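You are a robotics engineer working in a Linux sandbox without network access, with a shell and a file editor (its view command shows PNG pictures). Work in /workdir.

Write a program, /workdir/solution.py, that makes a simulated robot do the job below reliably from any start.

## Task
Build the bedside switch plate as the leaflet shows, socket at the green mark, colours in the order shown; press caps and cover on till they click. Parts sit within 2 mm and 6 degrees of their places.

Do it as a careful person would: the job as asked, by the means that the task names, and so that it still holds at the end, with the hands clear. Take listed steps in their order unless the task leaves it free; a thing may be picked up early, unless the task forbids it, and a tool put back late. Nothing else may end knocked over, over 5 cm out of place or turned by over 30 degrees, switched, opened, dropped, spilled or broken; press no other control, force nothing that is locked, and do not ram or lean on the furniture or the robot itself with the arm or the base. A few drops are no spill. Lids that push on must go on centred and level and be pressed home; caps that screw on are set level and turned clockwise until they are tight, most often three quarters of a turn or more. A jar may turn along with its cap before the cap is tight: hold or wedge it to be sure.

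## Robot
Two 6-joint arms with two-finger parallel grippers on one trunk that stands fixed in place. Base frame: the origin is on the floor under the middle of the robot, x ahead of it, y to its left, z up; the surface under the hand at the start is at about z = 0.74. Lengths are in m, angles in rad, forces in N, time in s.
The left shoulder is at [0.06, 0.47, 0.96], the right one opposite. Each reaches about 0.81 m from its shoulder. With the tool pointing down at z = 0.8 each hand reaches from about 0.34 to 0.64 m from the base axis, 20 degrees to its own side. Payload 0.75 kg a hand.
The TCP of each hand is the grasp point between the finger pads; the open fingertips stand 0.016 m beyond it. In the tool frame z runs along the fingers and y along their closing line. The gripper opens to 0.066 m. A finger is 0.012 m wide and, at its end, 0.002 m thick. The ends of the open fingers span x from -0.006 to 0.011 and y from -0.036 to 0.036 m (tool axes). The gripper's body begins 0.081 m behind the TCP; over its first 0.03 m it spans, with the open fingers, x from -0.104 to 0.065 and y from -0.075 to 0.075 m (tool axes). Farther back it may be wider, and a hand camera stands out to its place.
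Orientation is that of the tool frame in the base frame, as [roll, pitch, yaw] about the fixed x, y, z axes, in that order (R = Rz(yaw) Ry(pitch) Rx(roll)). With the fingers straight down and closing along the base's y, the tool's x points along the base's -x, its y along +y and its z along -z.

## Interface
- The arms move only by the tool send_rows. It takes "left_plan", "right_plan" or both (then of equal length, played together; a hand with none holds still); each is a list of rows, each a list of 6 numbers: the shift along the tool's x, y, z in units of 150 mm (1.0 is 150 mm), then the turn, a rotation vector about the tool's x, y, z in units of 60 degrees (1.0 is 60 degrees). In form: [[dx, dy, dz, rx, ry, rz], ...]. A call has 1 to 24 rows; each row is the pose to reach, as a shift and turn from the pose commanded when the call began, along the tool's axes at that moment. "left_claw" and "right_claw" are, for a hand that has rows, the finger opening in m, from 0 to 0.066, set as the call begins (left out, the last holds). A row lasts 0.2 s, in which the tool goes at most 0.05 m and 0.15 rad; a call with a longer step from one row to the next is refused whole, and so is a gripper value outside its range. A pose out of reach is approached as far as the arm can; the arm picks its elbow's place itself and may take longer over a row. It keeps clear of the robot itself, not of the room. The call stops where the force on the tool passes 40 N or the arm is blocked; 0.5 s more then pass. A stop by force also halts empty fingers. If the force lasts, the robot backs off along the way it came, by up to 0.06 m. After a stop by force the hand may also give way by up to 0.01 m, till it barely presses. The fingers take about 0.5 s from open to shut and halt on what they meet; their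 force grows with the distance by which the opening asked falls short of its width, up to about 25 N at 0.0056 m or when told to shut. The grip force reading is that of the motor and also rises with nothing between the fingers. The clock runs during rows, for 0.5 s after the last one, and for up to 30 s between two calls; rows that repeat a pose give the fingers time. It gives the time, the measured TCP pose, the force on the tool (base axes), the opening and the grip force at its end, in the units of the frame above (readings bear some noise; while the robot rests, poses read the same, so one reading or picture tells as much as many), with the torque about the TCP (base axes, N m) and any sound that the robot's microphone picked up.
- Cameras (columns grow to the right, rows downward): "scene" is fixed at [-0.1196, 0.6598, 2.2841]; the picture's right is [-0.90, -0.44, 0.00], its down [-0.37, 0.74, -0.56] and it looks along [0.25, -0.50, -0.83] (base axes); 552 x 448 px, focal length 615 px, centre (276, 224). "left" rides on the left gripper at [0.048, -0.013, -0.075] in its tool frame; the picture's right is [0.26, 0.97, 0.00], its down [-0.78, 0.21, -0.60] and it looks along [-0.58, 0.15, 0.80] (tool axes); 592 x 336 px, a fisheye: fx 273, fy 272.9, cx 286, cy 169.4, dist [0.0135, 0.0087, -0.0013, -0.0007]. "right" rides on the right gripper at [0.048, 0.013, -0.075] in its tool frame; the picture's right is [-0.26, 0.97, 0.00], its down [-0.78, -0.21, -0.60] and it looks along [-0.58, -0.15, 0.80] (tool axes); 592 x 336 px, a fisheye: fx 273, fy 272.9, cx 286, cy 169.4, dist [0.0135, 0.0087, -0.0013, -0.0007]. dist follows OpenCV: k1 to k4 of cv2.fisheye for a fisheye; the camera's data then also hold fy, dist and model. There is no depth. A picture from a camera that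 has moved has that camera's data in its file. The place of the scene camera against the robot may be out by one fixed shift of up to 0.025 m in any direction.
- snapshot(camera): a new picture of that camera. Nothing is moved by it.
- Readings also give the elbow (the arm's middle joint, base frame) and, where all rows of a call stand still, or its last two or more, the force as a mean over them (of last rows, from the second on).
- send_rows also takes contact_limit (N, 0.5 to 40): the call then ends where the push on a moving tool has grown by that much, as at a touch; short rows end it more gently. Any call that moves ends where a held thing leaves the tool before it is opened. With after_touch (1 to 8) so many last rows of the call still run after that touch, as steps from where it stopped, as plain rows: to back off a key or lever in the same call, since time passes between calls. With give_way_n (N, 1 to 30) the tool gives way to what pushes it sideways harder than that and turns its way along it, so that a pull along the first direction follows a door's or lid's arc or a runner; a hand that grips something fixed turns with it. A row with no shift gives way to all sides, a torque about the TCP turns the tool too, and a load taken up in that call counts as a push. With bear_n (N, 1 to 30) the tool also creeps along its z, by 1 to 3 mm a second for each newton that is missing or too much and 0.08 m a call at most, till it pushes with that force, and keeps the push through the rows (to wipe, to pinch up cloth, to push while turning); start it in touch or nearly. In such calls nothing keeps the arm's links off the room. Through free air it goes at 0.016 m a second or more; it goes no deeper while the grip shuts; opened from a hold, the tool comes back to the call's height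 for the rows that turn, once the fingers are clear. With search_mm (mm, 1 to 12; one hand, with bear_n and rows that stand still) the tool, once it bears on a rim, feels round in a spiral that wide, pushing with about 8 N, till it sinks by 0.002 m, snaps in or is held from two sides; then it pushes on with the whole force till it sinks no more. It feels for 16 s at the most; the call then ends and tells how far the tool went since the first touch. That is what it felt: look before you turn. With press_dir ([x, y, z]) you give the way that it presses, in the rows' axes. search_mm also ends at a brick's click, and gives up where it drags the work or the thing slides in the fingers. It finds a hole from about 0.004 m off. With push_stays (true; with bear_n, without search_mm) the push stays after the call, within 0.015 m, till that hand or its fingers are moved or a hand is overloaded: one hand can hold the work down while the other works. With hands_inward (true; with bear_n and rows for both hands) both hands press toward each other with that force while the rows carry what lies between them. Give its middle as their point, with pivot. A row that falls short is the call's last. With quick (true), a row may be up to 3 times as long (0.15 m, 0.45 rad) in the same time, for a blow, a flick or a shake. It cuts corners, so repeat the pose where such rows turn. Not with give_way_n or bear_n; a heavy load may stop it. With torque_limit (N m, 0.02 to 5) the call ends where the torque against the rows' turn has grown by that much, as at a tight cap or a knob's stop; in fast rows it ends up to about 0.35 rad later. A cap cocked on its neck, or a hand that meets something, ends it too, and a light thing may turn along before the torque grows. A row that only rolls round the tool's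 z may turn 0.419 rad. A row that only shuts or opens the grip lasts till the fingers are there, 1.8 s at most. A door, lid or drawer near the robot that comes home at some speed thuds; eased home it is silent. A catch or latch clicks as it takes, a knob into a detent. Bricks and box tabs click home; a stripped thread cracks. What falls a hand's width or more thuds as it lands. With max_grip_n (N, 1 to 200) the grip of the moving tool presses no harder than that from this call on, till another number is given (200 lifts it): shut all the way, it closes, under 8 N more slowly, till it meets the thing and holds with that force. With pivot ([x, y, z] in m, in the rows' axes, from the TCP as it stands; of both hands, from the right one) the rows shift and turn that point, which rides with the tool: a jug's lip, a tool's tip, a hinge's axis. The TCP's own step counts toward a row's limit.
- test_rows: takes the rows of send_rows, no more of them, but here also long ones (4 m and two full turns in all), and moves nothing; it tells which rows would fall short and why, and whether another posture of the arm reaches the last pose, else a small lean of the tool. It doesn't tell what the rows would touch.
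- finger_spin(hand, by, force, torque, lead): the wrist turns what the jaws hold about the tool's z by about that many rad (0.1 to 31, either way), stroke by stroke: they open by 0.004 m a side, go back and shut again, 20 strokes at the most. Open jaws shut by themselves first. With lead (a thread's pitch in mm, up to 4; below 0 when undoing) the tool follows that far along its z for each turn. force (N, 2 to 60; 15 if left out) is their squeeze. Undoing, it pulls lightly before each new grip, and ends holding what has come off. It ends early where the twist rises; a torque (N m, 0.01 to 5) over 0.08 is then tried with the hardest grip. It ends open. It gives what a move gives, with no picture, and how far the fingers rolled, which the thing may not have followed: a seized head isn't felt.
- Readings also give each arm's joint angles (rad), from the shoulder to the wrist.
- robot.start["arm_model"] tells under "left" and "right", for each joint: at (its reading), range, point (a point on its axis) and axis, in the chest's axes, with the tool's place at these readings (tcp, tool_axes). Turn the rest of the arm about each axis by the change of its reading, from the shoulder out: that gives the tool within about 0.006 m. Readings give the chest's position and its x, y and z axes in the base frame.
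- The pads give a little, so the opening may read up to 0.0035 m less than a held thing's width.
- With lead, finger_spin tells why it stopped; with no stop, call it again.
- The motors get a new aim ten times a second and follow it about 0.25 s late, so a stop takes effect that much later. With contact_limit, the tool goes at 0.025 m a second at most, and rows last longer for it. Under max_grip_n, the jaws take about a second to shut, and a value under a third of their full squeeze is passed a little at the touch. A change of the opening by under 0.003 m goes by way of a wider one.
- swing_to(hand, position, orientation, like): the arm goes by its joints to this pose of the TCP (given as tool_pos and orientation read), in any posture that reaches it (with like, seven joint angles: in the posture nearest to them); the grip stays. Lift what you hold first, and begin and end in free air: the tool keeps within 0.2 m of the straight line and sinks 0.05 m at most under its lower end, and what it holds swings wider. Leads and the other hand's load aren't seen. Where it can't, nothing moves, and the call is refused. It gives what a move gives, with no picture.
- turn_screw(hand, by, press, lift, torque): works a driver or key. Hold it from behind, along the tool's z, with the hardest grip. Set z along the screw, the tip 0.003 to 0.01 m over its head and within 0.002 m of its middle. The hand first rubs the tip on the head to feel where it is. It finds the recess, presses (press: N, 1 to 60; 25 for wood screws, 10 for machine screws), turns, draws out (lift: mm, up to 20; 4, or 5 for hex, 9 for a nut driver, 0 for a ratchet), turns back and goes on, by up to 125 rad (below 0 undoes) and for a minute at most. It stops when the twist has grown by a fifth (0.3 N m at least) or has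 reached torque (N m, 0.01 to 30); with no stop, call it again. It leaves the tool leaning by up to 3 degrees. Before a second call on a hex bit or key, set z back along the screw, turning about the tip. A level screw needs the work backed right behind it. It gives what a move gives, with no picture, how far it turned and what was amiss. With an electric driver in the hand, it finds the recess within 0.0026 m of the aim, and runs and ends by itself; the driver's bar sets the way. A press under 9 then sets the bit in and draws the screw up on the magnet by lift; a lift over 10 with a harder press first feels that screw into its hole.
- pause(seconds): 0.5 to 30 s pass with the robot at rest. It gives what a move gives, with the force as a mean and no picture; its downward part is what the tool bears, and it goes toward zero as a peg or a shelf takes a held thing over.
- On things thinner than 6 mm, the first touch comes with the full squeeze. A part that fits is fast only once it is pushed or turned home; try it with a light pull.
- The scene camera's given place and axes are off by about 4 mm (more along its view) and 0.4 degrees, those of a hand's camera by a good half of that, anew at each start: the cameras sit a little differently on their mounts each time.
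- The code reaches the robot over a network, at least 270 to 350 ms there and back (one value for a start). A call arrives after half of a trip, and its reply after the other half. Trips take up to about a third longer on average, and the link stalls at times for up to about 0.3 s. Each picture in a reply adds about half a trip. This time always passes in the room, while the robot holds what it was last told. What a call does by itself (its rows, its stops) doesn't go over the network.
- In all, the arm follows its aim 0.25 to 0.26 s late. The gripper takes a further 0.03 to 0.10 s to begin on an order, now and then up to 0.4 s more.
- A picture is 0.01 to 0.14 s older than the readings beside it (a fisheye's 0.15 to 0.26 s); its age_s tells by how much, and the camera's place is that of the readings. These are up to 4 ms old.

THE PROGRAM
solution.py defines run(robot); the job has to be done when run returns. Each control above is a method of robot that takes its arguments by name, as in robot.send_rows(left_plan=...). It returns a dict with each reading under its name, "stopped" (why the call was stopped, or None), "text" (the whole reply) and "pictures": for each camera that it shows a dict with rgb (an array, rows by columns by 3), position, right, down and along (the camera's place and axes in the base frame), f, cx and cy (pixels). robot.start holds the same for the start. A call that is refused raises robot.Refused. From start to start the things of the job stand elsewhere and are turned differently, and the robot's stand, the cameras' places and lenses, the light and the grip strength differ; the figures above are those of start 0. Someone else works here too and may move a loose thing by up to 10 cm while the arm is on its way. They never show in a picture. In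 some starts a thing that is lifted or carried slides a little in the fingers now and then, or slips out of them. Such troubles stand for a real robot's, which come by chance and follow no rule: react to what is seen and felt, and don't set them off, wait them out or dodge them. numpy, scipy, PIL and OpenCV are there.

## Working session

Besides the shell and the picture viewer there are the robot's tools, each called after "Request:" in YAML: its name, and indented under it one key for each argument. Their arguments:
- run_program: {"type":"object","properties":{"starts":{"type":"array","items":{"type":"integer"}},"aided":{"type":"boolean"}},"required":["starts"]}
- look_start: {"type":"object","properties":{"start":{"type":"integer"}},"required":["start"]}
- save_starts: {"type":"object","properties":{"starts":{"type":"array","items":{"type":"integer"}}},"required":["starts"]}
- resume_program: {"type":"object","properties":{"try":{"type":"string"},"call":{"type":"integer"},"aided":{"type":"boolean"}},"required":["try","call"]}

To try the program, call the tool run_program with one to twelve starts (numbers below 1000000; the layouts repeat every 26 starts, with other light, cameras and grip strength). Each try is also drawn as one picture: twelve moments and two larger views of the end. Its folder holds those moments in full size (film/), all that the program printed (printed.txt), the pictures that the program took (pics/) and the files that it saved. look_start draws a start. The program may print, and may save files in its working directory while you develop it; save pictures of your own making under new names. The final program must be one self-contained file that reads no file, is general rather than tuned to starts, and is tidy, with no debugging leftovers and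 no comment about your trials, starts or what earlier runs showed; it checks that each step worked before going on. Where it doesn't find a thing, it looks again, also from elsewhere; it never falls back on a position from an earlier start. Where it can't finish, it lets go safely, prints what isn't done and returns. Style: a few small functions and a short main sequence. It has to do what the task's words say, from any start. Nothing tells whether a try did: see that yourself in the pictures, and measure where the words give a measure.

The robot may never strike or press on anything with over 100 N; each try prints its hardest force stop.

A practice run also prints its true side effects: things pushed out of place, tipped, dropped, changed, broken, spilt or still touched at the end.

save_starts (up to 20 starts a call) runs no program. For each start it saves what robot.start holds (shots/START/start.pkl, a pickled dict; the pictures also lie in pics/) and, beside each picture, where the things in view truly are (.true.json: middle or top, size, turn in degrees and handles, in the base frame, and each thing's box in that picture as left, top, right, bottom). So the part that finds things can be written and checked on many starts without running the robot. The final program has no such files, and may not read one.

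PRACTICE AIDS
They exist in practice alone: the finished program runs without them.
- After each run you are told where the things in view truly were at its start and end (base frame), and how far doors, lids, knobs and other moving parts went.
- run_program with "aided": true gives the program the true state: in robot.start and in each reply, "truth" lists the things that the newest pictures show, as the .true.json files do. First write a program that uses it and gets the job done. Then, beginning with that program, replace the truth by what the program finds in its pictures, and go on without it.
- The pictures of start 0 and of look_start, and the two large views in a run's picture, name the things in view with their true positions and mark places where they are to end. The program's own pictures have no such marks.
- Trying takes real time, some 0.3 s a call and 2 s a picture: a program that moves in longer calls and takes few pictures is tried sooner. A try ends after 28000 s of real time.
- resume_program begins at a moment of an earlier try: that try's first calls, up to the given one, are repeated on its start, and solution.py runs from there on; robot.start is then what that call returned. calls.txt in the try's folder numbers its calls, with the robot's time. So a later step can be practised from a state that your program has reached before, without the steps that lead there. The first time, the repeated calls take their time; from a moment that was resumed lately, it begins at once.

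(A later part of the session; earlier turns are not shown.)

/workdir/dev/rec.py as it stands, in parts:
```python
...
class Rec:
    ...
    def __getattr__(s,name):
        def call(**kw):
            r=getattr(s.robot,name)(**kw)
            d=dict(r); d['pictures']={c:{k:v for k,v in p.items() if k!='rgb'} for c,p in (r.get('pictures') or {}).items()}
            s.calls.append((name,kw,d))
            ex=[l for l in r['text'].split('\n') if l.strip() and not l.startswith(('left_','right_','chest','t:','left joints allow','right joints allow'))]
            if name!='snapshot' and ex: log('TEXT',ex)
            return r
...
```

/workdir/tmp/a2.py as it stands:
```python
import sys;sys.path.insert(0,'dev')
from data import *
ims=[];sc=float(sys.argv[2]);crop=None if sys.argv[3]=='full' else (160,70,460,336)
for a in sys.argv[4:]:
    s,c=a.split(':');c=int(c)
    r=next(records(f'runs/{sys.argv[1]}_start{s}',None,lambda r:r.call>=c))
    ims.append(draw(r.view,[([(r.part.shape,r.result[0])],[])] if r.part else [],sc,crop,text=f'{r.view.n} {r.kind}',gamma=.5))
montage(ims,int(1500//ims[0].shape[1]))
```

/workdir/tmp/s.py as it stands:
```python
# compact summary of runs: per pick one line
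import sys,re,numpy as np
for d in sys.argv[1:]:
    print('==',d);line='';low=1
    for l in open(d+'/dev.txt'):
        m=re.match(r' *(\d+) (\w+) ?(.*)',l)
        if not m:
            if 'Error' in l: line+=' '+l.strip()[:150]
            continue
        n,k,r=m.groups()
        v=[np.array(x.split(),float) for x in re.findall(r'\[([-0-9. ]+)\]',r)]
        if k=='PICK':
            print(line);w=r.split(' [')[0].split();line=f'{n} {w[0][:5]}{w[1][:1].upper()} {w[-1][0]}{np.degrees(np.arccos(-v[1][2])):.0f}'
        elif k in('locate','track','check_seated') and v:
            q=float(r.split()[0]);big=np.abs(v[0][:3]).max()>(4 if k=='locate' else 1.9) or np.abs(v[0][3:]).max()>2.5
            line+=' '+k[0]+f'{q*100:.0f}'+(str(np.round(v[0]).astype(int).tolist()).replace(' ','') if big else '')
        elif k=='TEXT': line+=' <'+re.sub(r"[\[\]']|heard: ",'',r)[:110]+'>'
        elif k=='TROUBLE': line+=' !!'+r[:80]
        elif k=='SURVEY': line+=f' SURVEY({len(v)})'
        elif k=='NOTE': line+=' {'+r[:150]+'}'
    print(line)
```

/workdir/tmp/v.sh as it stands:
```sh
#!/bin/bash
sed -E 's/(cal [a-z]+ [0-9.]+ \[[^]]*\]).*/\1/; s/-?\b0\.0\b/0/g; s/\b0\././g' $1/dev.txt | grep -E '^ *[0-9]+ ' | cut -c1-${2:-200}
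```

View /workdir/tmp/a.png

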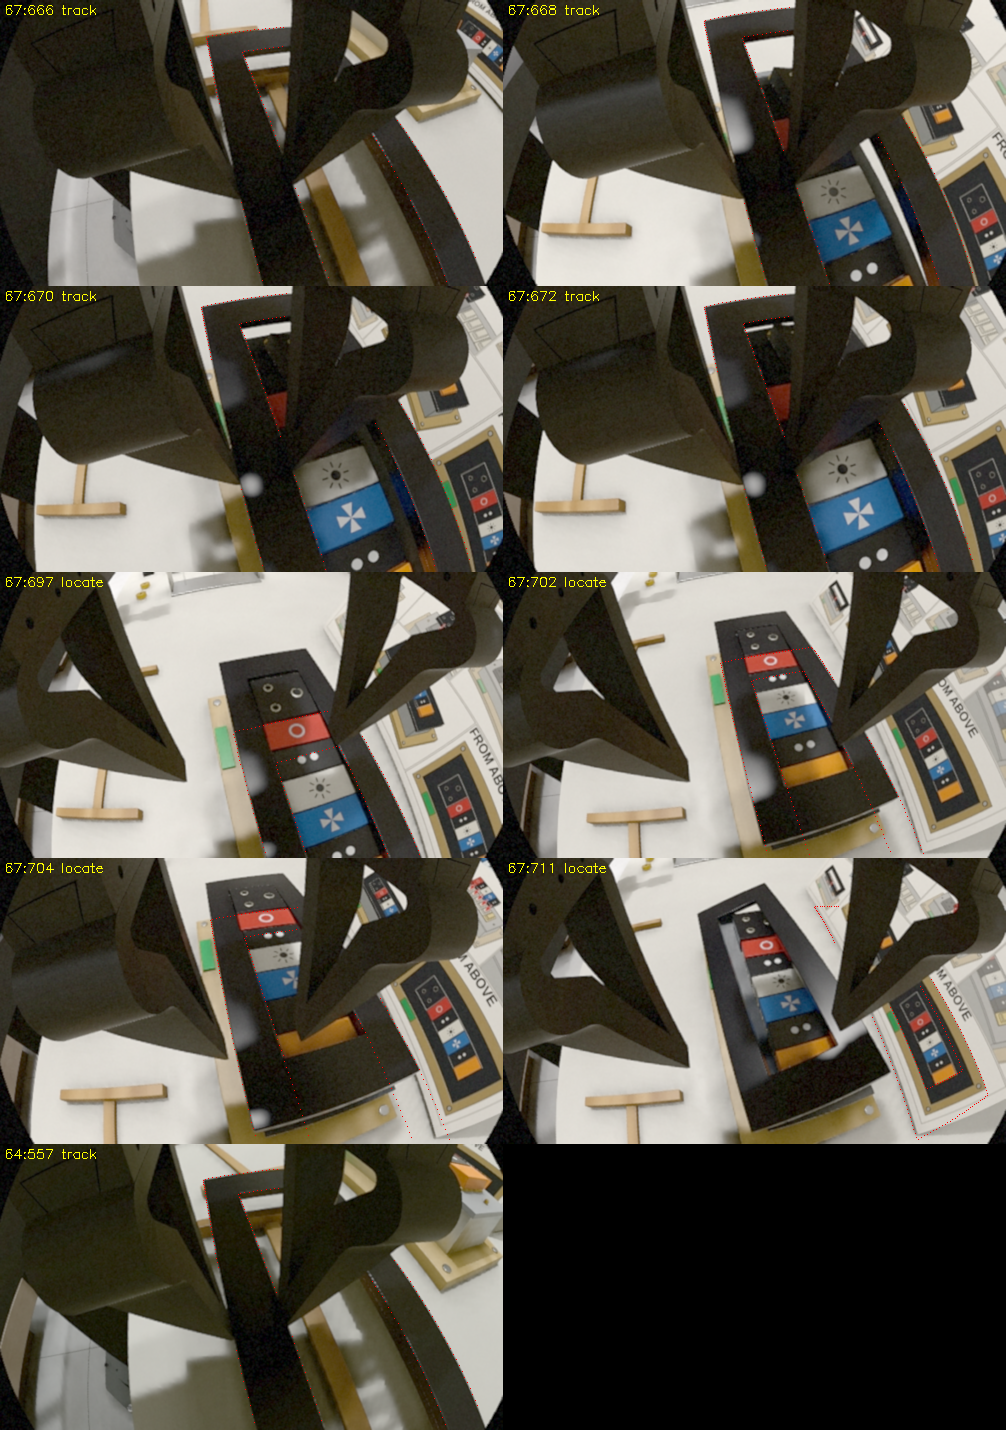

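```bash
cd /workdir && for r in 013 014 015; do echo $r; python3 tmp/s.py runs/${r}_* | grep -E 'pop' | cut -c1-120; python3 tmp/s.py runs/${r}_* | grep -c snap; done; tmp/v.sh runs/015_start64 260 | grep -v ' cal ' | awk '$1>=549 && $1<=595' | grep -vE '^ *5(6[3-9]|7[0-9]|8[0-4]) move'; grep -l "left the tool" runs/*/dev.txt; grep -B3 -A3 -h "40 N\|arm's reach" runs/015_*/dev.txt | grep -v ' cal ' | cut -c1-200
```

```text
013
456 coverP r0 l81 l79 t80 t79 t76 t79 <pop> <snap> c67
45
014
336 redR r0 l65 l65 t56 t58 t61 t53 t63 t59 t60[0,0,1,0,3,0] t60 <snap> <pop> {p soc 0} <snap> {p red 1}
430 blackR r0 l76 l76 t73[-2,0,1,0,1,0] t79 t74 t79 t72 t75 t72[0,0,1,0,4,0] t75 <snap> <pop> {p soc 0} {p red 0} {p bla
499 coverP r0 l87 l81 t82 t82 t80 t81 <pop> <snap> {p cov 1} {p soc 0} {p red 0} {p bla 0} <snap> {p whi 1} {p blu 0} {p
64
015
406 sockeF r8 l74[0,-4,-1,0,0,-1] l71[4,-1,0,0,0,0] t62 t65 t61 t62 t58[0,0,1,0,-4,0] t62 <snap> <pop> <snap> {p soc 1}
597 blackR r0 l71 l67 t79 t73 t78 t75 <snap> <pop> {p soc 0} {p red 0} {p bla 0} {p whi 0} {p blu 0} <snap> {p bla 1}
658 coverP r0 l89 l86 t81 <pop> t80[-3,0,0,2,8,1] t81 t82 {p cov 0} {p cov 0} {p cov 0} {p cov 0} !!it did not click {re
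23
 549 move r [528.0 -254.8 850.6] miss [-1.0 -.2 -2.5 -.3 .3 -.1] F [0 0 -8] o51.6
 549 PICK cover plate right [359 -312 752 -0 0 -92] z [-.004 .003 -1.000] 21.599999999999998
 550 move r [325.1 -308.9 828.8] miss [2.6 .6 5.9 .4 -.8 0] F [12 6 -4] o65.6
 551 locate .88 [-.3 -1.0 .9 .3 -.4 -.1]
 552 move r [323.8 -308.0 794.5] miss [1.1 1.1 2.2 .5 -.5 0] F [1 0 6] o30.5
 553 locate .87 [-.3 .3 -.4 0 -.1 .1]
 554 move r [324.2 -307.8 774.1] miss [-2.1 -1.8 -.6 -.2 .4 0] F [-4 -4 6] o30.5
 556 move r [322.4 -309.4 785.5] miss [2.0 1.3 1.2 .3 -.3 .1] F [-2 -2 -12] o21.3
 557 track .86 [-.4 -.2 .2 .4 -.1 -.1]
 558 TEXT ['stopped in row 8 (right hand): the held thing left the tool; the commanded pose is now the measured one']
 558 TROUBLE the right arm stopped: stopped in row 8 (right hand): the held thing left the tool; the commanded pose is now the measured one
 562 NOTE recover
 585 SIGHT cover plate 40[351 -310 -92] 26[352 -280 -92] 22[350 -340 -92]
 585 SURVEY 32s cover pl[351 -310 -92]
 585 PICK cover plate right [351 -310 753 0 0 -92] z [-.004 .005 -1.000] 21.599999999999998
 586 move r [316.8 -306.5 829.6] miss [-.6 -.5 -.4 -.2 .1 .1] F [9 5 -6] o65.9
 587 locate .87 [-.4 -2.7 1.8 .3 -.7 -.4]
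 588 move r [313.8 -305.1 796.2] miss [1.7 1.0 2.1 .1 -.3 0] F [3 0 6] o40.0
 589 locate .88 [-.1 .8 -.8 -.2 -.2 .1]
 590 move r [314.7 -305.2 775.5] miss [.3 .6 1.1 .1 0 .1] F [2 2 7] o40.0
 592 move r [314.8 -304.7 788.4] miss [1.7 1.4 0 .2 0 0] F [1 -2 -11] o21.1
 593 track .86 [-.4 -.2 .4 .2 0 -.1]
 594 move r [492.5 -175.8 857.2] miss [-2.8 .1 -2.2 -.1 .1 .4] F [-18 -13 -1] o21.1
 595 track .81 [-.4 -.2 -.3 -.3 -.1 0]
runs/015_start64/dev.txt
 128 move r [360.7 -30.4 797.1] miss [-2.2 -2.4 -9.4 -0.8 0.6 -0.0] F [-0 -0 -8] o28.9
 129 track 0.64 [-1.0 -0.1 -0.2 0.0 2.8 -0.4]
 129 TROUBLE out of the right arm's reach
 133 NOTE recover
 134 move r [359.1 -32.9 823.8] miss [-1.0 -1.2 -9.7 -0.6 0.5 0.2] F [1 2 -8] o28.9
 136 move r [360.3 -29.0 796.9] miss [-1.1 -0.8 -3.5 -0.1 0.1 -0.1] F [2 2 4] o28.9
--
 200 move r [483.5 -143.9 839.2] miss [4.6 -9.2 0.4 -1.2 -0.7 0.4] F [2 -11 10] o28.8
 201 track 0.53 [-0.6 0.3 -1.1 0.0 0.9 -0.1]
 202 TEXT ['stops so far: 1, the hardest at 40 N', 'stopped in row 5 (right hand): the force on the tool passed its limit at 40 N (the readings are from after the stop); the commanded pose is now the 
 202 TROUBLE the right arm stopped: stopped in row 5 (right hand): the force on the tool passed its limit at 40 N (the readings are from after the stop); the commanded pose is now the measured one
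 203 TEXT ['stops so far: 1, the hardest at 40 N']
 206 NOTE recover
 207 TEXT ['stops so far: 1, the hardest at 40 N']
 207 move r [489.3 -152.9 874.9] miss [1.1 1.7 6.4 0.6 -0.4 -0.3] F [0 1 -7] o28.8
 208 TEXT ['stops so far: 1, the hardest at 40 N']
 209 TEXT ['stops so far: 1, the hardest at 40 N']
 209 move r [361.1 -11.8 793.6] miss [0.2 0.1 -1.2 -0.2 -0.1 0.1] F [3 3 5] o28.8
 210 track 0.45 [-2.0 0.1 -1.1 0.3 1.3 0.2]
 211 TEXT ['stops so far: 1, the hardest at 40 N']
 211 move r [361.3 -13.0 779.6] miss [1.9 2.7 5.1 0.4 -0.4 0.0] F [-11 -14 8] o28.8
 212 TEXT ['stops so far: 1, the hardest at 40 N']
 212 move r [363.2 -10.2 784.7] miss [-0.4 -0.3 -0.0 -0.3 0.2 0.1] F [-4 -4 -0] o28.8
 213 TEXT ['stops so far: 1, the hardest at 40 N']
 214 TEXT ['stops so far: 1, the hardest at 40 N']
 214 move r [362.3 -18.3 815.2] miss [-2.0 -3.0 -6.8 -0.6 0.3 -0.1] F [11 14 -7] o37.8
 214 PICK switch module right [359 -11 742 2 2 -84] z [-0.008 0.043 -0.999] 30.0
 215 TEXT ['stops so far: 1, the hardest at 40 N']
 215 move r [359.9 -12.8 840.9] miss [0.1 -1.9 -1.6 -0.5 0.2 0.1] F [-14 -20 0] o65.8
 216 TROUBLE it is not where it was seen
 216 locate 0.36 [-5.3 1.7 -0.2 -0.6 -0.0 176.1]
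 216 NOTE recover
 217 TEXT ['stops so far: 1, the hardest at 40 N']
 218 TEXT ['stops so far: 1, the hardest at 40 N']
 218 move r [359.9 -13.3 874.6] miss [-0.0 -1.3 -8.2 -0.8 0.5 -0.0] F [3 7 -7] o65.8
 219 TEXT ['stops so far: 1, the hardest at 40 N']
 220 TEXT ['stops so far: 1, the hardest at 40 N']
 220 move r [392.7 -395.1 876.6] miss [2.1 1.0 3.2 0.1 -0.5 0.4] F [14 5 -4] o65.8
 221 TEXT ['stops so far: 1, the hardest at 40 N']
 221 move l [209.9 19.1 921.6] miss [-0.4 0.3 -0.9 0.0 -0.2 -0.1] F [-5 16 -3] o65.6
 223 TEXT ['stops so far: 1, the hardest at 40 N']
 223 move l [202.6 108.8 921.6] miss [-0.9 -1.2 -0.2 -0.1 0.2 -0.2] F [6 -14 -0] o65.6
 225 TEXT ['stops so far: 1, the hardest at 40 N']
 225 move l [282.3 115.3 921.6] miss [2.5 -0.5 -0.0 0.1 -0.1 0.2] F [-10 12 -2] o65.6
 227 TEXT ['stops so far: 1, the hardest at 40 N']
 227 move l [289.6 25.6 921.6] miss [1.4 0.6 -1.9 0.0 0.0 0.2] F [-8 18 -3] o65.6
 229 TEXT ['stops so far: 1, the hardest at 40 N']
 229 move l [369.4 32.0 921.6] miss [0.1 0.8 -0.0 0.4 0.1 0.0] F [-12 16 -3] o65.6
 231 TEXT ['stops so far: 1, the hardest at 40 N']
 231 move l [362.1 121.7 921.6] miss [-0.2 -0.5 -1.8 0.5 0.3 0.0] F [14 -15 -1] o65.6
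 233 TEXT ['stops so far: 1, the hardest at 40 N']
 233 move l [441.8 128.2 921.6] miss [-0.7 1.2 -0.1 0.0 -0.2 -0.1] F [-15 13 -2] o65.6
 235 TEXT ['stops so far: 1, the hardest at 40 N']
 235 move l [446.2 38.3 921.8] miss [-0.3 -1.8 -0.6 0.3 0.0 -0.3] F [-13 16 -3] o65.6
 237 TEXT ['stops so far: 1, the hardest at 40 N']
 237 move l [515.2 43.9 920.7] miss [-0.3 1.4 -2.6 0.2 0.5 0.1] F [-5 5 3] o65.6
 239 TEXT ['stops so far: 1, the hardest at 40 N']
 239 move l [512.2 134.0 921.7] miss [-1.5 0.6 -7.1 0.5 0.7 -0.2] F [22 -19 0] o65.6
 240 SIGHT switch module 53[415 183 -102] 53[415 183 -102] 48[365 8 -89] 43[303 139 -100] 41[430 5 -96] 41[429 69 -81] 25[419 6 -93] 19[655 -22 -17] 19[617 24 -14]
 240 SURVEY 50s switch m[365 8 -89]; switch m[415 182 -101]; switch m[430 67 -81]; switch m[430 5 -95]; switch m[302 137 -101]; lamp mod[521 4 -96]; socket f[582 -455 -93]; red rock[427 -545 -61]; bla
 240 PICK switch module right [365 8 740 0 -0 -89] z [-0.004 0.208 -0.978] 30.0
 241 TEXT ['stops so far: 1, the hardest at 40 N']
 241 move l [214.4 210.1 926.6] miss [0.7 -1.5 7.2 -1.2 -0.8 0.6] F [9 -11 0] o65.6
 242 TEXT ['stops so far: 1, the hardest at 40 N']
 242 move r [365.6 -4.4 838.2] miss [-0.6 -2.3 -2.7 -0.4 0.3 -0.1] F [-12 -18 1] o65.8
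 243 locate 0.71 [-1.4 0.2 0.4 0.0 0.8 0.2]
 244 TEXT ['stops so far: 1, the hardest at 40 N']
 244 move r [365.6 3.3 804.3] miss [0.5 0.4 -1.1 -0.2 0.2 -0.1] F [-12 -18 4] o47.8
 245 locate 0.73 [0.1 0.1 0.3 0.0 0.3 -0.3]
 246 TEXT ['stops so far: 1, the hardest at 40 N']
 246 move r [365.6 7.4 785.0] miss [-0.0 -0.3 -0.7 0.1 -0.1 0.0] F [2 1 6] o47.8
 247 TEXT ['stops so far: 1, the hardest at 40 N']
 247 TROUBLE the fingers did not close on it
 247 NOTE recover
 248 TEXT ['stops so far: 1, the hardest at 40 N']
 249 TEXT ['stops so far: 1, the hardest at 40 N']
 249 move r [364.6 7.5 818.1] miss [-1.1 -2.5 -9.0 -0.8 0.3 -0.1] F [0 0 -7] o51.6
 250 TEXT ['stops so far: 1, the hardest at 40 N']
 250 PICK switch module right [366 9 740 1 1 -89] z [-0.003 0.159 -0.987] 30.0
 251 TEXT ['stops so far: 1, the hardest at 40 N']
 251 move r [365.7 -0.1 839.1] miss [0.2 -2.3 -8.1 -0.6 0.6 -0.2] F [-1 -2 -8] o65.6
 252 locate 0.74 [-1.1 -1.5 0.8 -0.0 0.3 0.0]
 253 TEXT ['stops so far: 1, the hardest at 40 N']
 253 move r [364.0 6.1 805.3] miss [0.6 -0.0 -1.8 -0.3 -0.2 0.1] F [-8 -14 4] o47.6
 254 locate 0.76 [-0.1 -0.2 0.0 -0.0 0.1 -0.3]
 255 TEXT ['stops so far: 1, the hardest at 40 N']
 255 move r [363.8 9.4 785.6] miss [-1.0 1.0 0.1 0.3 -0.3 -0.1] F [3 4 5] o47.6
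 256 TEXT ['stops so far: 1, the hardest at 40 N']
 256 TROUBLE the fingers did not close on it
 256 NOTE recover
 257 TEXT ['stops so far: 1, the hardest at 40 N']
 258 TEXT ['stops so far: 1, the hardest at 40 N']
 258 move r [361.3 9.5 818.1] miss [-1.4 -3.1 -8.9 -1.0 0.3 0.2] F [2 3 -7] o51.6
 259 TEXT ['stops so far: 1, the hardest at 40 N']
 259 PICK switch module right [364 10 741 1 1 -89] z [-0.001 0.098 -0.995] 30.0
 260 TEXT ['stops so far: 1, the hardest at 40 N']
 260 move r [363.8 5.2 840.0] miss [0.4 -0.0 0.2 -0.2 0.1 -0.1] F [-11 -18 -2] o65.6
 261 locate 0.76 [0.6 -4.6 1.8 -0.1 -0.1 0.1]
 262 TEXT ['stops so far: 1, the hardest at 40 N']
 262 move r [359.3 8.1 806.9] miss [-0.8 -1.4 -2.7 -0.3 -0.2 0.2] F [3 1 4] o47.6
 263 locate 0.73 [0.1 1.3 -0.6 -0.1 0.4 -0.0]
 264 TEXT ['stops so far: 1, the hardest at 40 N']
 264 move r [360.6 9.6 786.4] miss [-0.7 -0.4 -0.7 -0.1 -0.1 0.1] F [0 2 4] o47.6
 265 TEXT ['stops so far: 1, the hardest at 40 N']
 265 TROUBLE the fingers did not close on it
 265 NOTE recover
 266 TEXT ['stops so far: 1, the hardest at 40 N']
 267 TEXT ['stops so far: 1, the hardest at 40 N']
 267 move r [360.3 8.5 819.8] miss [-1.7 -1.7 -9.1 -0.8 0.5 -0.2] F [-1 -1 -7] o51.8
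 268 TEXT ['stops so far: 1, the hardest at 40 N']
 268 PICK switch module right [360 9 742 1 2 -89] z [-0.007 0.240 -0.971] 30.0
 269 TEXT ['stops so far: 1, the hardest at 40 N']
 269 move r [361.1 -6.0 840.4] miss [-2.1 -0.5 -8.4 -0.8 0.3 -0.1] F [14 19 -5] o65.8
 270 locate 0.72 [0.0 -1.0 0.6 0.0 0.6 -0.1]
 271 TEXT ['stops so far: 1, the hardest at 40 N']
 271 move r [359.8 1.7 806.9] miss [-1.1 -0.1 -1.6 -0.2 0.1 0.4] F [-8 -12 4] o47.8
 272 locate 0.70 [-0.1 -0.2 -0.9 -0.2 0.0 0.3]
 273 TEXT ['stops so far: 1, the hardest at 40 N']
 273 move r [359.7 6.7 786.7] miss [-1.3 -0.3 -1.0 -0.0 0.2 -0.1] F [-9 -14 4] o47.8
 274 TEXT ['stops so far: 1, the hardest at 40 N']
 275 TEXT ['stops so far: 1, the hardest at 40 N']
 275 move r [359.3 8.2 798.4] miss [-1.1 -1.8 -3.9 -0.5 0.3 -0.1] F [0 1 -8] o28.8
 276 track 0.73 [-1.9 -0.1 -0.5 0.1 -1.0 0.2]
 277 TEXT ['stops so far: 1, the hardest at 40 N']
 277 move r [481.8 -148.2 866.0] miss [1.2 -1.6 -0.1 0.0 0.1 -0.0] F [16 11 -4] o28.8
 278 track 0.77 [0.3 -0.2 0.1 0.1 0.7 0.2]
 279 TEXT ['stops so far: 1, the hardest at 40 N']
 279 move r [482.0 -147.4 854.0] miss [-0.4 -0.7 -1.6 -0.1 0.2 0.2] F [4 2 4] o28.8
 280 track 0.76 [-0.0 0.2 -0.3 0.1 0.2 0.2]
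 281 TEXT ['stops so far: 1, the hardest at 40 N']
 281 move r [481.9 -147.3 846.3] miss [-1.0 -0.4 -1.6 -0.1 0.3 0.1] F [-0 -0 4] o28.8
 282 track 0.77 [-0.3 -0.1 0.6 -0.1 0.3 0.0]
 283 TEXT ['stops so far: 1, the hardest at 40 N']
 283 move r [481.9 -147.4 835.1] miss [0.0 0.0 0.7 0.2 -0.2 0.1] F [3 2 6] o28.8
 284 TEXT ['stops so far: 1, the hardest at 40 N']
 284 move r [481.9 -147.4 812.1] miss [0.6 0.6 5.8 -0.0 -0.1 0.2] F [6 3 17] o28.8
 285 TEXT ['stops so far: 1, the hardest at 40 N']
 285 move r [482.6 -146.7 817.9] miss [-0.2 -0.0 -0.1 -0.0 -0.0 0.1] F [3 1 1] o28.8
 286 TEXT ['stops so far: 1, the hardest at 40 N']
 287 TEXT ['stops so far: 1, the hardest at 40 N']
 287 move r [482.5 -150.5 849.7] miss [0.7 0.1 0.7 -0.1 -0.4 0.0] F [1 2 -8] o37.8
 288 TEXT ['stops so far: 1, the hardest at 40 N']
 289 check_seated 0.76 [-0.5 0.6 0.8 0.6 1.0 -0.2]
 289 PICK switch module left [415 182 739 0 0 -101] z [-0.000 0.002 -1.000] 44.1
 290 TEXT ['stops so far: 1, the hardest at 40 N']
 290 move r [392.7 -395.1 876.6] miss [1.8 0.0 4.7 0.5 -1.0 0.1] F [13 3 -3] o65.8
 291 TEXT ['stops so far: 1, the hardest at 40 N']
 291 move l [414.5 179.3 830.2] miss [3.5 -0.9 3.8 -0.4 -1.2 -0.2] F [-14 10 1] o65.6
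 292 locate 0.70 [-0.3 0.6 1.6 0.0 0.5 0.3]
 293 TEXT ['stops so far: 1, the hardest at 40 N']
 293 move l [415.0 179.1 796.8] miss [-0.8 0.4 1.0 -0.0 -0.2 -0.2] F [3 -2 5] o62.6
 294 locate 0.75 [0.2 0.4 1.8 0.0 0.1 -0.3]
 295 TEXT ['stops so far: 1, the hardest at 40 N']
 295 move l [415.4 179.0 778.6] miss [-2.0 1.3 -2.2 0.5 0.6 0.1] F [-12 9 4] o62.6
 296 TEXT ['stops so far: 1, the hardest at 40 N']
 297 TEXT ['stops so far: 1, the hardest at 40 N']
 297 move l [414.2 180.0 788.7] miss [1.2 -0.8 -1.8 -0.2 -0.3 -0.0] F [4 -2 -8] o41.0
 298 track 0.81 [0.5 0.6 2.2 -2.2 0.5 0.5]
 299 TEXT ['stops so far: 1, the hardest at 40 N']
 299 move l [349.6 -2.9 783.6] miss [-1.9 1.6 -3.4 0.3 0.3 -0.0] F [-0 -1 4] o41.0
 300 track 0.76 [0.1 -0.3 -0.1 -0.1 -0.1 -0.0]
 301 TEXT ['stops so far: 1, the hardest at 40 N']
 301 move l [349.9 -2.8 768.7] miss [0.6 0.9 4.4 0.3 0.1 0.4] F [-11 18 9] o41.0
 302 TEXT ['stops so far: 1, the hardest at 40 N']
 302 move l [350.5 -1.9 773.0] miss [0.4 -0.4 0.2 -0.1 -0.0 -0.0] F [3 -6 -0] o41.0
 303 TEXT ['stops so far: 1, the hardest at 40 N']
 304 TEXT ['stops so far: 1, the hardest at 40 N']
 304 move l [349.9 -2.1 805.3] miss [-0.7 1.5 -5.5 0.7 0.3 0.0] F [-0 1 -8] o50.0
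 304 PICK switch module right [351 -2 740 0 0 -85] z [-0.000 -0.000 -1.000] 30.0
 305 TEXT ['stops so far: 1, the hardest at 40 N']
 305 move l [214.4 210.1 926.6] miss [0.0 -2.1 7.8 -0.8 -0.7 0.2] F [8 -12 -0] o66.0
 306 TEXT ['stops so far: 1, the hardest at 40 N']
 306 move r [351.1 1.2 838.6] miss [1.2 -1.5 -0.2 0.0 -0.2 -0.2] F [-15 -22 -0] o65.8
 307 locate 0.80 [1.7 1.3 0.2 0.1 0.8 -0.4]
 308 TEXT ['stops so far: 1, the hardest at 40 N']
 308 move r [352.5 -1.3 803.8] miss [-0.1 0.4 -1.0 -0.2 0.1 -0.0] F [3 4 5] o47.8
 309 locate 0.80 [-1.2 -0.1 0.4 0.0 0.3 -0.0]
 310 TEXT ['stops so far: 1, the hardest at 40 N']
 310 move r [352.3 -0.1 784.2] miss [-0.2 -0.2 -1.2 -0.1 0.1 0.1] F [3 4 4] o47.8
 311 TEXT ['stops so far: 1, the hardest at 40 N']
 311 TROUBLE the fingers did not close on it
 311 NOTE recover
 312 TEXT ['stops so far: 1, the hardest at 40 N']
 313 TEXT ['stops so far: 1, the hardest at 40 N']
 313 move r [351.1 -1.8 813.8] miss [-1.5 -2.1 -9.5 -1.0 0.5 0.2] F [-1 0 -8] o51.8
 314 TEXT ['stops so far: 1, the hardest at 40 N']
 314 PICK switch module right [353 -2 741 1 1 -86] z [0.001 0.019 -1.000] 30.0
 315 TEXT ['stops so far: 1, the hardest at 40 N']
 315 move r [352.2 -1.2 839.2] miss [-0.9 -0.0 -8.7 -1.0 0.5 0.1] F [0 -0 -8] o65.8
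 316 locate 0.79 [-0.5 -0.7 0.7 0.0 0.3 -0.1]
 317 TEXT ['stops so far: 1, the hardest at 40 N']
 317 move r [351.5 -0.3 804.9] miss [-0.2 -0.8 -3.3 -0.3 0.1 -0.1] F [3 5 4] o47.8
 318 locate 0.79 [0.1 -0.1 0.5 -0.1 0.1 0.3]
 319 TEXT ['stops so far: 1, the hardest at 40 N']
 319 move r [351.5 0.0 785.4] miss [-0.6 -1.3 -0.5 -0.2 -0.0 -0.0] F [3 4 4] o47.8
 320 TEXT ['stops so far: 1, the hardest at 40 N']
 321 TEXT ['stops so far: 1, the hardest at 40 N']
 321 move r [351.0 -1.1 796.8] miss [-0.9 -0.7 -5.0 -0.2 0.2 -0.0] F [9 14 -6] o28.8
 322 track 0.72 [-0.6 -0.0 -0.5 0.0 -0.7 -0.3]
 323 TEXT ['stops so far: 1, the hardest at 40 N']
 323 move r [483.3 -167.8 864.5] miss [2.1 -1.2 -0.7 -0.1 0.0 0.3] F [20 14 -2] o28.8
 324 track 0.78 [-0.2 -0.3 -0.2 -0.1 -0.2 0.0]
 325 TEXT ['stops so far: 1, the hardest at 40 N']
 325 move r [483.5 -168.2 852.7] miss [-0.8 -0.1 -1.5 -0.3 0.0 0.0] F [3 2 4] o28.8
 326 track 0.80 [-0.1 -0.2 -0.8 -0.2 1.1 -0.2]
 327 TEXT ['stops so far: 1, the hardest at 40 N']
 327 move r [483.5 -167.4 845.5] miss [-0.2 -1.1 -1.0 -0.1 0.1 -0.4] F [-11 -8 2] o28.8
 328 track 0.71 [-0.1 -0.1 0.4 -0.1 0.1 0.1]
 329 TEXT ['stops so far: 1, the hardest at 40 N']
 329 move r [483.6 -167.4 834.6] miss [-0.8 -0.3 0.2 0.1 -0.0 -0.1] F [2 2 5] o28.8
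 330 TEXT ['stops so far: 1, the hardest at 40 N']
 330 move r [482.8 -167.7 811.6] miss [-0.3 -0.3 4.7 0.1 -0.2 0.0] F [9 6 15] o28.8
 331 TEXT ['stops so far: 1, the hardest at 40 N']
 331 move r [482.4 -168.0 816.2] miss [-0.1 0.2 0.0 0.1 0.0 -0.0] F [6 4 -1] o28.8
 332 TEXT ['stops so far: 1, the hardest at 40 N']
 333 TEXT ['stops so far: 1, the hardest at 40 N']
 333 move r [482.3 -167.7 848.3] miss [0.1 0.6 0.8 0.1 -0.1 0.0] F [-1 -2 -8] o37.8
 334 TEXT ['stops so far: 1, the hardest at 40 N']
 335 check_seated 0.76 [0.3 0.1 1.0 -0.1 -0.3 0.0]
 335 PICK switch module left [430 67 740 0 0 -81] z [-0.001 0.005 -1.000] 44.1
 336 TEXT ['stops so far: 1, the hardest at 40 N']
 336 move r [392.7 -395.1 876.6] miss [0.9 0.6 6.8 0.2 -1.2 0.5] F [13 4 -3] o65.8
 337 TEXT ['stops so far: 1, the hardest at 40 N']
 337 move l [429.8 69.1 830.4] miss [-0.7 1.9 -3.0 0.3 0.3 0.1] F [-18 18 0] o66.0
 338 locate 0.73 [-1.7 -0.7 0.8 -0.1 0.1 -0.1]
 339 TEXT ['stops so far: 1, the hardest at 40 N']
 339 move l [429.0 70.7 796.2] miss [-0.2 0.5 -0.8 0.2 0.1 -0.0] F [2 -2 4] o62.0
 340 locate 0.72 [-0.1 -0.4 0.9 -0.1 0.2 -0.8]
 341 TEXT ['stops so far: 1, the hardest at 40 N']
 341 move l [428.6 70.7 777.2] miss [-1.9 1.7 -2.6 0.3 0.2 0.1] F [-6 6 4] o62.0
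 342 TEXT ['stops so far: 1, the hardest at 40 N']
 343 TEXT ['stops so far: 1, the hardest at 40 N']
 343 move l [427.7 71.7 786.5] miss [0.1 0.3 -3.6 0.0 -0.1 0.1] F [10 -9 -7] o42.8
 344 track 0.77 [0.6 1.2 -0.2 -0.1 0.1 0.0]
 345 TEXT ['stops so far: 1, the hardest at 40 N']
 345 move l [358.3 -4.5 785.2] miss [-1.3 2.3 -4.0 0.3 0.3 -0.1] F [-10 16 2] o42.8
 346 track 0.76 [-0.2 -0.2 0.4 0.1 -0.2 -0.0]
 347 TEXT ['stops so far: 1, the hardest at 40 N']
 347 move l [358.6 -4.8 769.9] miss [0.7 -0.9 5.1 -0.1 -0.1 -0.1] F [-11 17 7] o42.8
 348 TEXT ['stops so far: 1, the hardest at 40 N']
 348 move l [359.3 -5.7 775.0] miss [0.3 0.4 0.3 0.2 0.0 -0.0] F [3 -6 -1] o42.8
 349 TEXT ['stops so far: 1, the hardest at 40 N']
 350 TEXT ['stops so far: 1, the hardest at 40 N']
 350 move l [359.6 -6.1 807.2] miss [0.0 1.1 -3.7 0.4 0.2 -0.1] F [-2 2 -7] o51.8
 350 PICK switch module right [360 -9 740 0 0 -85] z [-0.000 -0.000 -1.000] 30.0
 351 TEXT ['stops so far: 1, the hardest at 40 N']
 351 move l [214.4 210.1 926.6] miss [0.6 -0.8 7.2 -1.0 -1.0 0.2] F [8 -11 -1] o65.8
 352 TEXT ['stops so far: 1, the hardest at 40 N']
 352 move r [359.7 -6.2 838.6] miss [-2.1 -0.6 -1.4 0.0 0.3 -0.1] F [-13 -22 -0] o65.8
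 353 locate 0.83 [3.4 1.6 1.9 -0.2 0.8 -0.8]
 354 TEXT ['stops so far: 1, the hardest at 40 N']
 354 move r [361.8 -10.2 805.5] miss [-0.8 -1.5 -3.4 -0.6 0.4 0.1] F [-5 -6 4] o47.8
 355 locate 0.79 [-0.6 0.0 0.1 -0.1 0.4 0.2]
 356 TEXT ['stops so far: 1, the hardest at 40 N']
 356 move r [361.8 -9.7 785.6] miss [0.5 -0.2 -0.7 -0.0 -0.0 -0.1] F [4 5 5] o47.8
 357 TEXT ['stops so far: 1, the hardest at 40 N']
 357 TROUBLE the fingers did not close on it
 357 NOTE recover
 358 TEXT ['stops so far: 1, the hardest at 40 N']
 359 TEXT ['stops so far: 1, the hardest at 40 N']
 359 move r [361.5 -10.4 817.5] miss [-0.7 -1.8 -8.7 -0.7 0.3 -0.3] F [-0 -2 -8] o51.8
 360 TEXT ['stops so far: 1, the hardest at 40 N']
 360 PICK switch module right [362 -11 742 1 1 -86] z [-0.006 0.020 -1.000] 30.0
 361 TEXT ['stops so far: 1, the hardest at 40 N']
 361 move r [362.1 -10.8 840.6] miss [-0.6 -2.3 -7.4 -0.8 0.5 -0.2] F [-1 -1 -8] o65.8
 362 locate 0.79 [-0.1 -0.7 0.1 -0.1 0.3 0.1]
 363 TEXT ['stops so far: 1, the hardest at 40 N']
 363 move r [361.4 -10.4 805.7] miss [-0.0 -1.2 -2.2 -0.4 0.1 0.1] F [1 2 4] o47.8
 364 locate 0.79 [-0.3 -0.0 0.4 -0.1 0.2 -0.1]
 365 TEXT ['stops so far: 1, the hardest at 40 N']
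 365 move r [361.3 -9.8 786.2] miss [-0.4 -1.1 -1.9 -0.1 -0.0 -0.3] F [-1 -3 3] o47.8
 366 TEXT ['stops so far: 1, the hardest at 40 N']
 366 TROUBLE the fingers did not close on it
 366 NOTE recover
 367 TEXT ['stops so far: 1, the hardest at 40 N']
 368 TEXT ['stops so far: 1, the hardest at 40 N']
 368 move r [360.5 -10.8 818.3] miss [-1.5 -2.0 -8.9 -1.0 0.6 -0.1] F [-1 -1 -8] o51.8
 369 TEXT ['stops so far: 1, the hardest at 40 N']
 369 PICK switch module right [361 -11 743 1 2 -86] z [-0.009 0.029 -1.000] 30.0
 370 TEXT ['stops so far: 1, the hardest at 40 N']
 370 move r [361.7 -11.3 841.2] miss [-0.1 -2.9 -8.3 -0.8 0.4 0.3] F [-1 -1 -7] o65.8
 371 locate 0.76 [-0.1 -1.4 -0.5 -0.2 0.0 -0.0]
 372 TEXT ['stops so far: 1, the hardest at 40 N']
 372 move r [360.3 -10.4 805.7] miss [-0.0 -0.3 -2.1 -0.3 -0.0 0.1] F [2 3 4] o47.8
 373 locate 0.79 [-0.1 -0.2 0.5 0.1 0.1 0.0]
 374 TEXT ['stops so far: 1, the hardest at 40 N']
 374 move r [359.8 -9.8 786.2] miss [-0.1 -0.8 -0.8 -0.1 -0.0 -0.1] F [3 4 4] o47.8
 375 TEXT ['stops so far: 1, the hardest at 40 N']
 375 TROUBLE the fingers did not close on it
 375 NOTE recover
 376 TEXT ['stops so far: 1, the hardest at 40 N']
 377 TEXT ['stops so far: 1, the hardest at 40 N']
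 377 move r [359.5 -10.5 820.5] miss [-0.7 -1.6 -8.1 -0.9 0.4 -0.2] F [0 0 -8] o45.2
 378 TEXT ['stops so far: 1, the hardest at 40 N']
 378 PICK switch module right [360 -11 743 1 2 -86] z [-0.011 0.031 -0.999] 30.0
 379 TEXT ['stops so far: 1, the hardest at 40 N']
 379 move r [360.4 -11.5 841.2] miss [-0.6 -2.5 -7.7 -0.8 0.6 0.3] F [-1 -1 -7] o66.0
 380 locate 0.79 [1.4 1.8 -0.4 -0.0 -0.1 0.2]
 381 TEXT ['stops so far: 1, the hardest at 40 N']
 381 move r [362.0 -11.5 805.7] miss [0.1 -1.5 -3.5 -0.2 -0.0 -0.2] F [4 4 4] o48.0
 382 locate 0.81 [0.0 -0.2 0.4 0.0 0.0 0.1]
 383 TEXT ['stops so far: 1, the hardest at 40 N']
 383 move r [361.5 -11.0 786.1] miss [-0.8 -1.6 -2.7 -0.4 0.4 0.1] F [-5 -8 4] o48.0
 384 TEXT ['stops so far: 1, the hardest at 40 N']
 384 TROUBLE the fingers did not close on it
 384 NOTE recover
 385 TEXT ['stops so far: 1, the hardest at 40 N']
 386 TEXT ['stops so far: 1, the hardest at 40 N']
 386 move r [360.7 -11.4 818.1] miss [-1.4 -2.2 -7.6 -0.9 0.6 -0.1] F [-1 -1 -8] o51.8
 387 TEXT ['stops so far: 1, the hardest at 40 N']
 387 PICK switch module right [361 -12 742 1 2 -86] z [-0.011 0.030 -0.999] 30.0
 388 TEXT ['stops so far: 1, the hardest at 40 N']
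 388 move r [362.2 -12.7 841.1] miss [-0.8 -2.0 -8.0 -0.7 0.5 -0.0] F [1 2 -7] o65.8
 389 locate 0.80 [-1.3 -1.2 -0.8 -0.0 0.0 0.1]
 390 TEXT ['stops so far: 1, the hardest at 40 N']
 390 move r [360.5 -10.4 805.4] miss [-0.6 -1.2 -3.1 -0.5 0.2 -0.3] F [1 0 4] o47.8
 391 locate 0.77 [-0.2 -0.2 1.0 0.2 0.0 -0.2]
 392 TEXT ['stops so far: 1, the hardest at 40 N']
 392 move r [359.9 -9.7 786.4] miss [-0.6 -0.4 -2.2 -0.3 -0.1 0.2] F [4 6 4] o47.8
 393 TEXT ['stops so far: 1, the hardest at 40 N']
 393 TROUBLE the fingers did not close on it
 393 NOTE recover
 394 TEXT ['stops so far: 1, the hardest at 40 N']
 395 TEXT ['stops so far: 1, the hardest at 40 N']
 395 move r [358.9 -10.7 817.3] miss [-0.9 -1.3 -7.5 -0.6 0.3 0.0] F [2 2 -7] o51.8
 396 TEXT ['stops so far: 1, the hardest at 40 N']
 396 PICK switch module right [360 -11 743 1 2 -86] z [-0.009 0.032 -0.999] 30.0
 397 TEXT ['stops so far: 1, the hardest at 40 N']
 397 move r [360.4 -11.5 841.4] miss [-0.7 -1.1 -8.1 -1.0 0.5 0.1] F [1 3 -7] o65.8
 398 locate 0.76 [0.4 -1.6 -0.3 -0.1 -0.1 0.7]
 399 TEXT ['stops so far: 1, the hardest at 40 N']
 399 move r [358.7 -10.8 806.1] miss [-0.6 -0.4 -3.6 -0.2 0.4 -0.1] F [4 5 3] o47.8
 400 locate 0.77 [-0.2 0.0 0.0 0.1 0.0 -0.3]
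 401 TEXT ['stops so far: 1, the hardest at 40 N']
 401 move r [358.4 -10.0 786.1] miss [0.9 0.2 -0.7 -0.3 -0.2 0.1] F [3 3 4] o47.8
 402 TEXT ['stops so far: 1, the hardest at 40 N']
 402 TROUBLE the fingers did not close on it
 402 NOTE recover
 403 TEXT ['stops so far: 1, the hardest at 40 N']
 404 TEXT ['stops so far: 1, the hardest at 40 N']
 404 move r [359.1 -10.5 818.2] miss [-0.6 -1.4 -9.4 -1.0 0.5 -0.2] F [-2 -2 -9] o51.4
 405 TEXT ['stops so far: 1, the hardest at 40 N']
 405 PICK switch module right [358 -11 742 1 2 -85] z [-0.010 0.031 -0.999] 30.0
 406 TEXT ['stops so far: 1, the hardest at 40 N']
 406 move r [359.0 -11.7 841.1] miss [-0.8 -0.8 -8.4 -0.8 0.7 -0.0] F [-2 -0 -7] o66.0
 407 locate 0.77 [-0.4 1.7 -0.5 -0.2 -0.1 -1.0]
 408 TEXT ['stops so far: 1, the hardest at 40 N']
 408 move r [360.5 -10.0 805.6] miss [0.1 -0.1 -2.9 -0.3 0.2 -0.0] F [2 4 3] o48.0
 409 locate 0.81 [-0.1 -0.2 0.6 0.1 0.0 0.1]
 410 TEXT ['stops so far: 1, the hardest at 40 N']
 410 move r [360.0 -9.3 786.2] miss [-0.7 -1.7 -5.3 -0.3 0.1 -0.0] F [1 0 2] o48.0
 411 TEXT ['stops so far: 1, the hardest at 40 N']
 411 TROUBLE the fingers did not close on it
 412 TEXT ['stops so far: 1, the hardest at 40 N']
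 412 move r [392.7 -395.1 876.6] miss [-0.2 0.2 3.1 0.2 -0.7 0.4] F [10 4 -3] o65.8
 413 TEXT ['stops so far: 1, the hardest at 40 N']
 413 move r [392.5 -394.9 949.7] miss [-1.4 0.0 0.5 0.3 -0.1 0.1] F [2 1 -8] o65.8
```

```bash
cd /workdir && sed -i "s/'left joints allow',/'stops so far','left joints allow',/" dev/rec.py && sed -i "s/ | cut -c1/ | grep -v \"TEXT \\\\['stops so far[^']*'\\\\]\" | cut -c1/" tmp/v.sh && cat tmp/v.sh && tmp/v.sh runs/015_start71 150 | awk '$1>=188 && $1<=202' | head -30; grep -l "arm's reach" runs/015*/dev.txt;  python3 tmp/a2.py 015 1.2 crop 71:193 71:197 71:199 71:201 71:210 71:216
```

```text
#!/bin/bash
sed -E 's/(cal [a-z]+ [0-9.]+ \[[^]]*\]).*/\1/; s/-?\b0\.0\b/0/g; s/\b0\././g' $1/dev.txt | grep -E '^ *[0-9]+ ' | grep -v "TEXT \['stops so far[^']*'\]" | cut -c1-${2:-200}
 188 move r [481.3 -148.1 852.9] miss [-.5 -.6 -1.3 0 -.1 0] F [-1 -1 -8] o28.8
 189 cal right .82 [.1 -.4 0 0 .1 0]
 189 track .64 [-2.8 .7 -.1 .4 3.7 .2]
 190 move r [480.9 -148.1 845.2] miss [1.5 -.3 1.7 .3 0 -.1] F [-16 -11 0] o28.8
 191 cal right .82 [-.2 0 .1 0 0 0]
 191 track .73 [6.4 -.8 3.6 -1.1 -6.7 .5]
 192 move r [480.8 -146.4 831.3] miss [2.5 -5.8 8.3 -.1 -.5 .5] F [9 1 5] o28.8
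 193 move r [482.1 -147.8 849.8] miss [.8 -3.1 -1.4 -.4 -.1 0] F [-1 -3 -10] o28.8
 194 cal right .82 [.4 -.1 0 0 .1 -.1]
 194 track .69 [5.4 -1.6 3.7 -.9 -4.3 .5]
 195 move r [483.0 -145.1 838.4] miss [3.7 -9.2 .8 -.7 -.3 .2] F [5 -4 14] o28.8
 196 cal right .86 [-.3 -.1 -.1 -.1 0 -.1]
 196 track .59 [-2.4 -.6 -1.2 0 2.8 -.1]
 197 move r [483.6 -145.6 829.1] miss [4.5 -7.1 10.5 0 -.8 .4] F [-24 -24 18] o28.8
 198 move r [483.5 -143.6 847.6] miss [4.3 -8.0 -1.0 -.6 -.5 -.3] F [1 -6 -8] o28.8
 199 cal right .86 [.1 0 -.1 0 -.1 .1]
 199 track .51 [.8 .1 .5 0 -1.7 .1]
 200 move r [483.5 -143.9 839.2] miss [4.6 -9.2 .4 -1.2 -.7 .4] F [2 -11 10] o28.8
 201 cal right .85 [0 .2 .2 0 0 0]
 201 track .53 [-.6 .3 -1.1 0 .9 -.1]
 202 TEXT ['stops so far: 1, the hardest at 40 N', 'stopped in row 5 (right hand): the force on the tool passed its limit at 40 N (the readings are fr
 202 TROUBLE the right arm stopped: stopped in row 5 (right hand): the force on the tool passed its limit at 40 N (the readings are from after the sto
runs/015_start61/dev.txt
```

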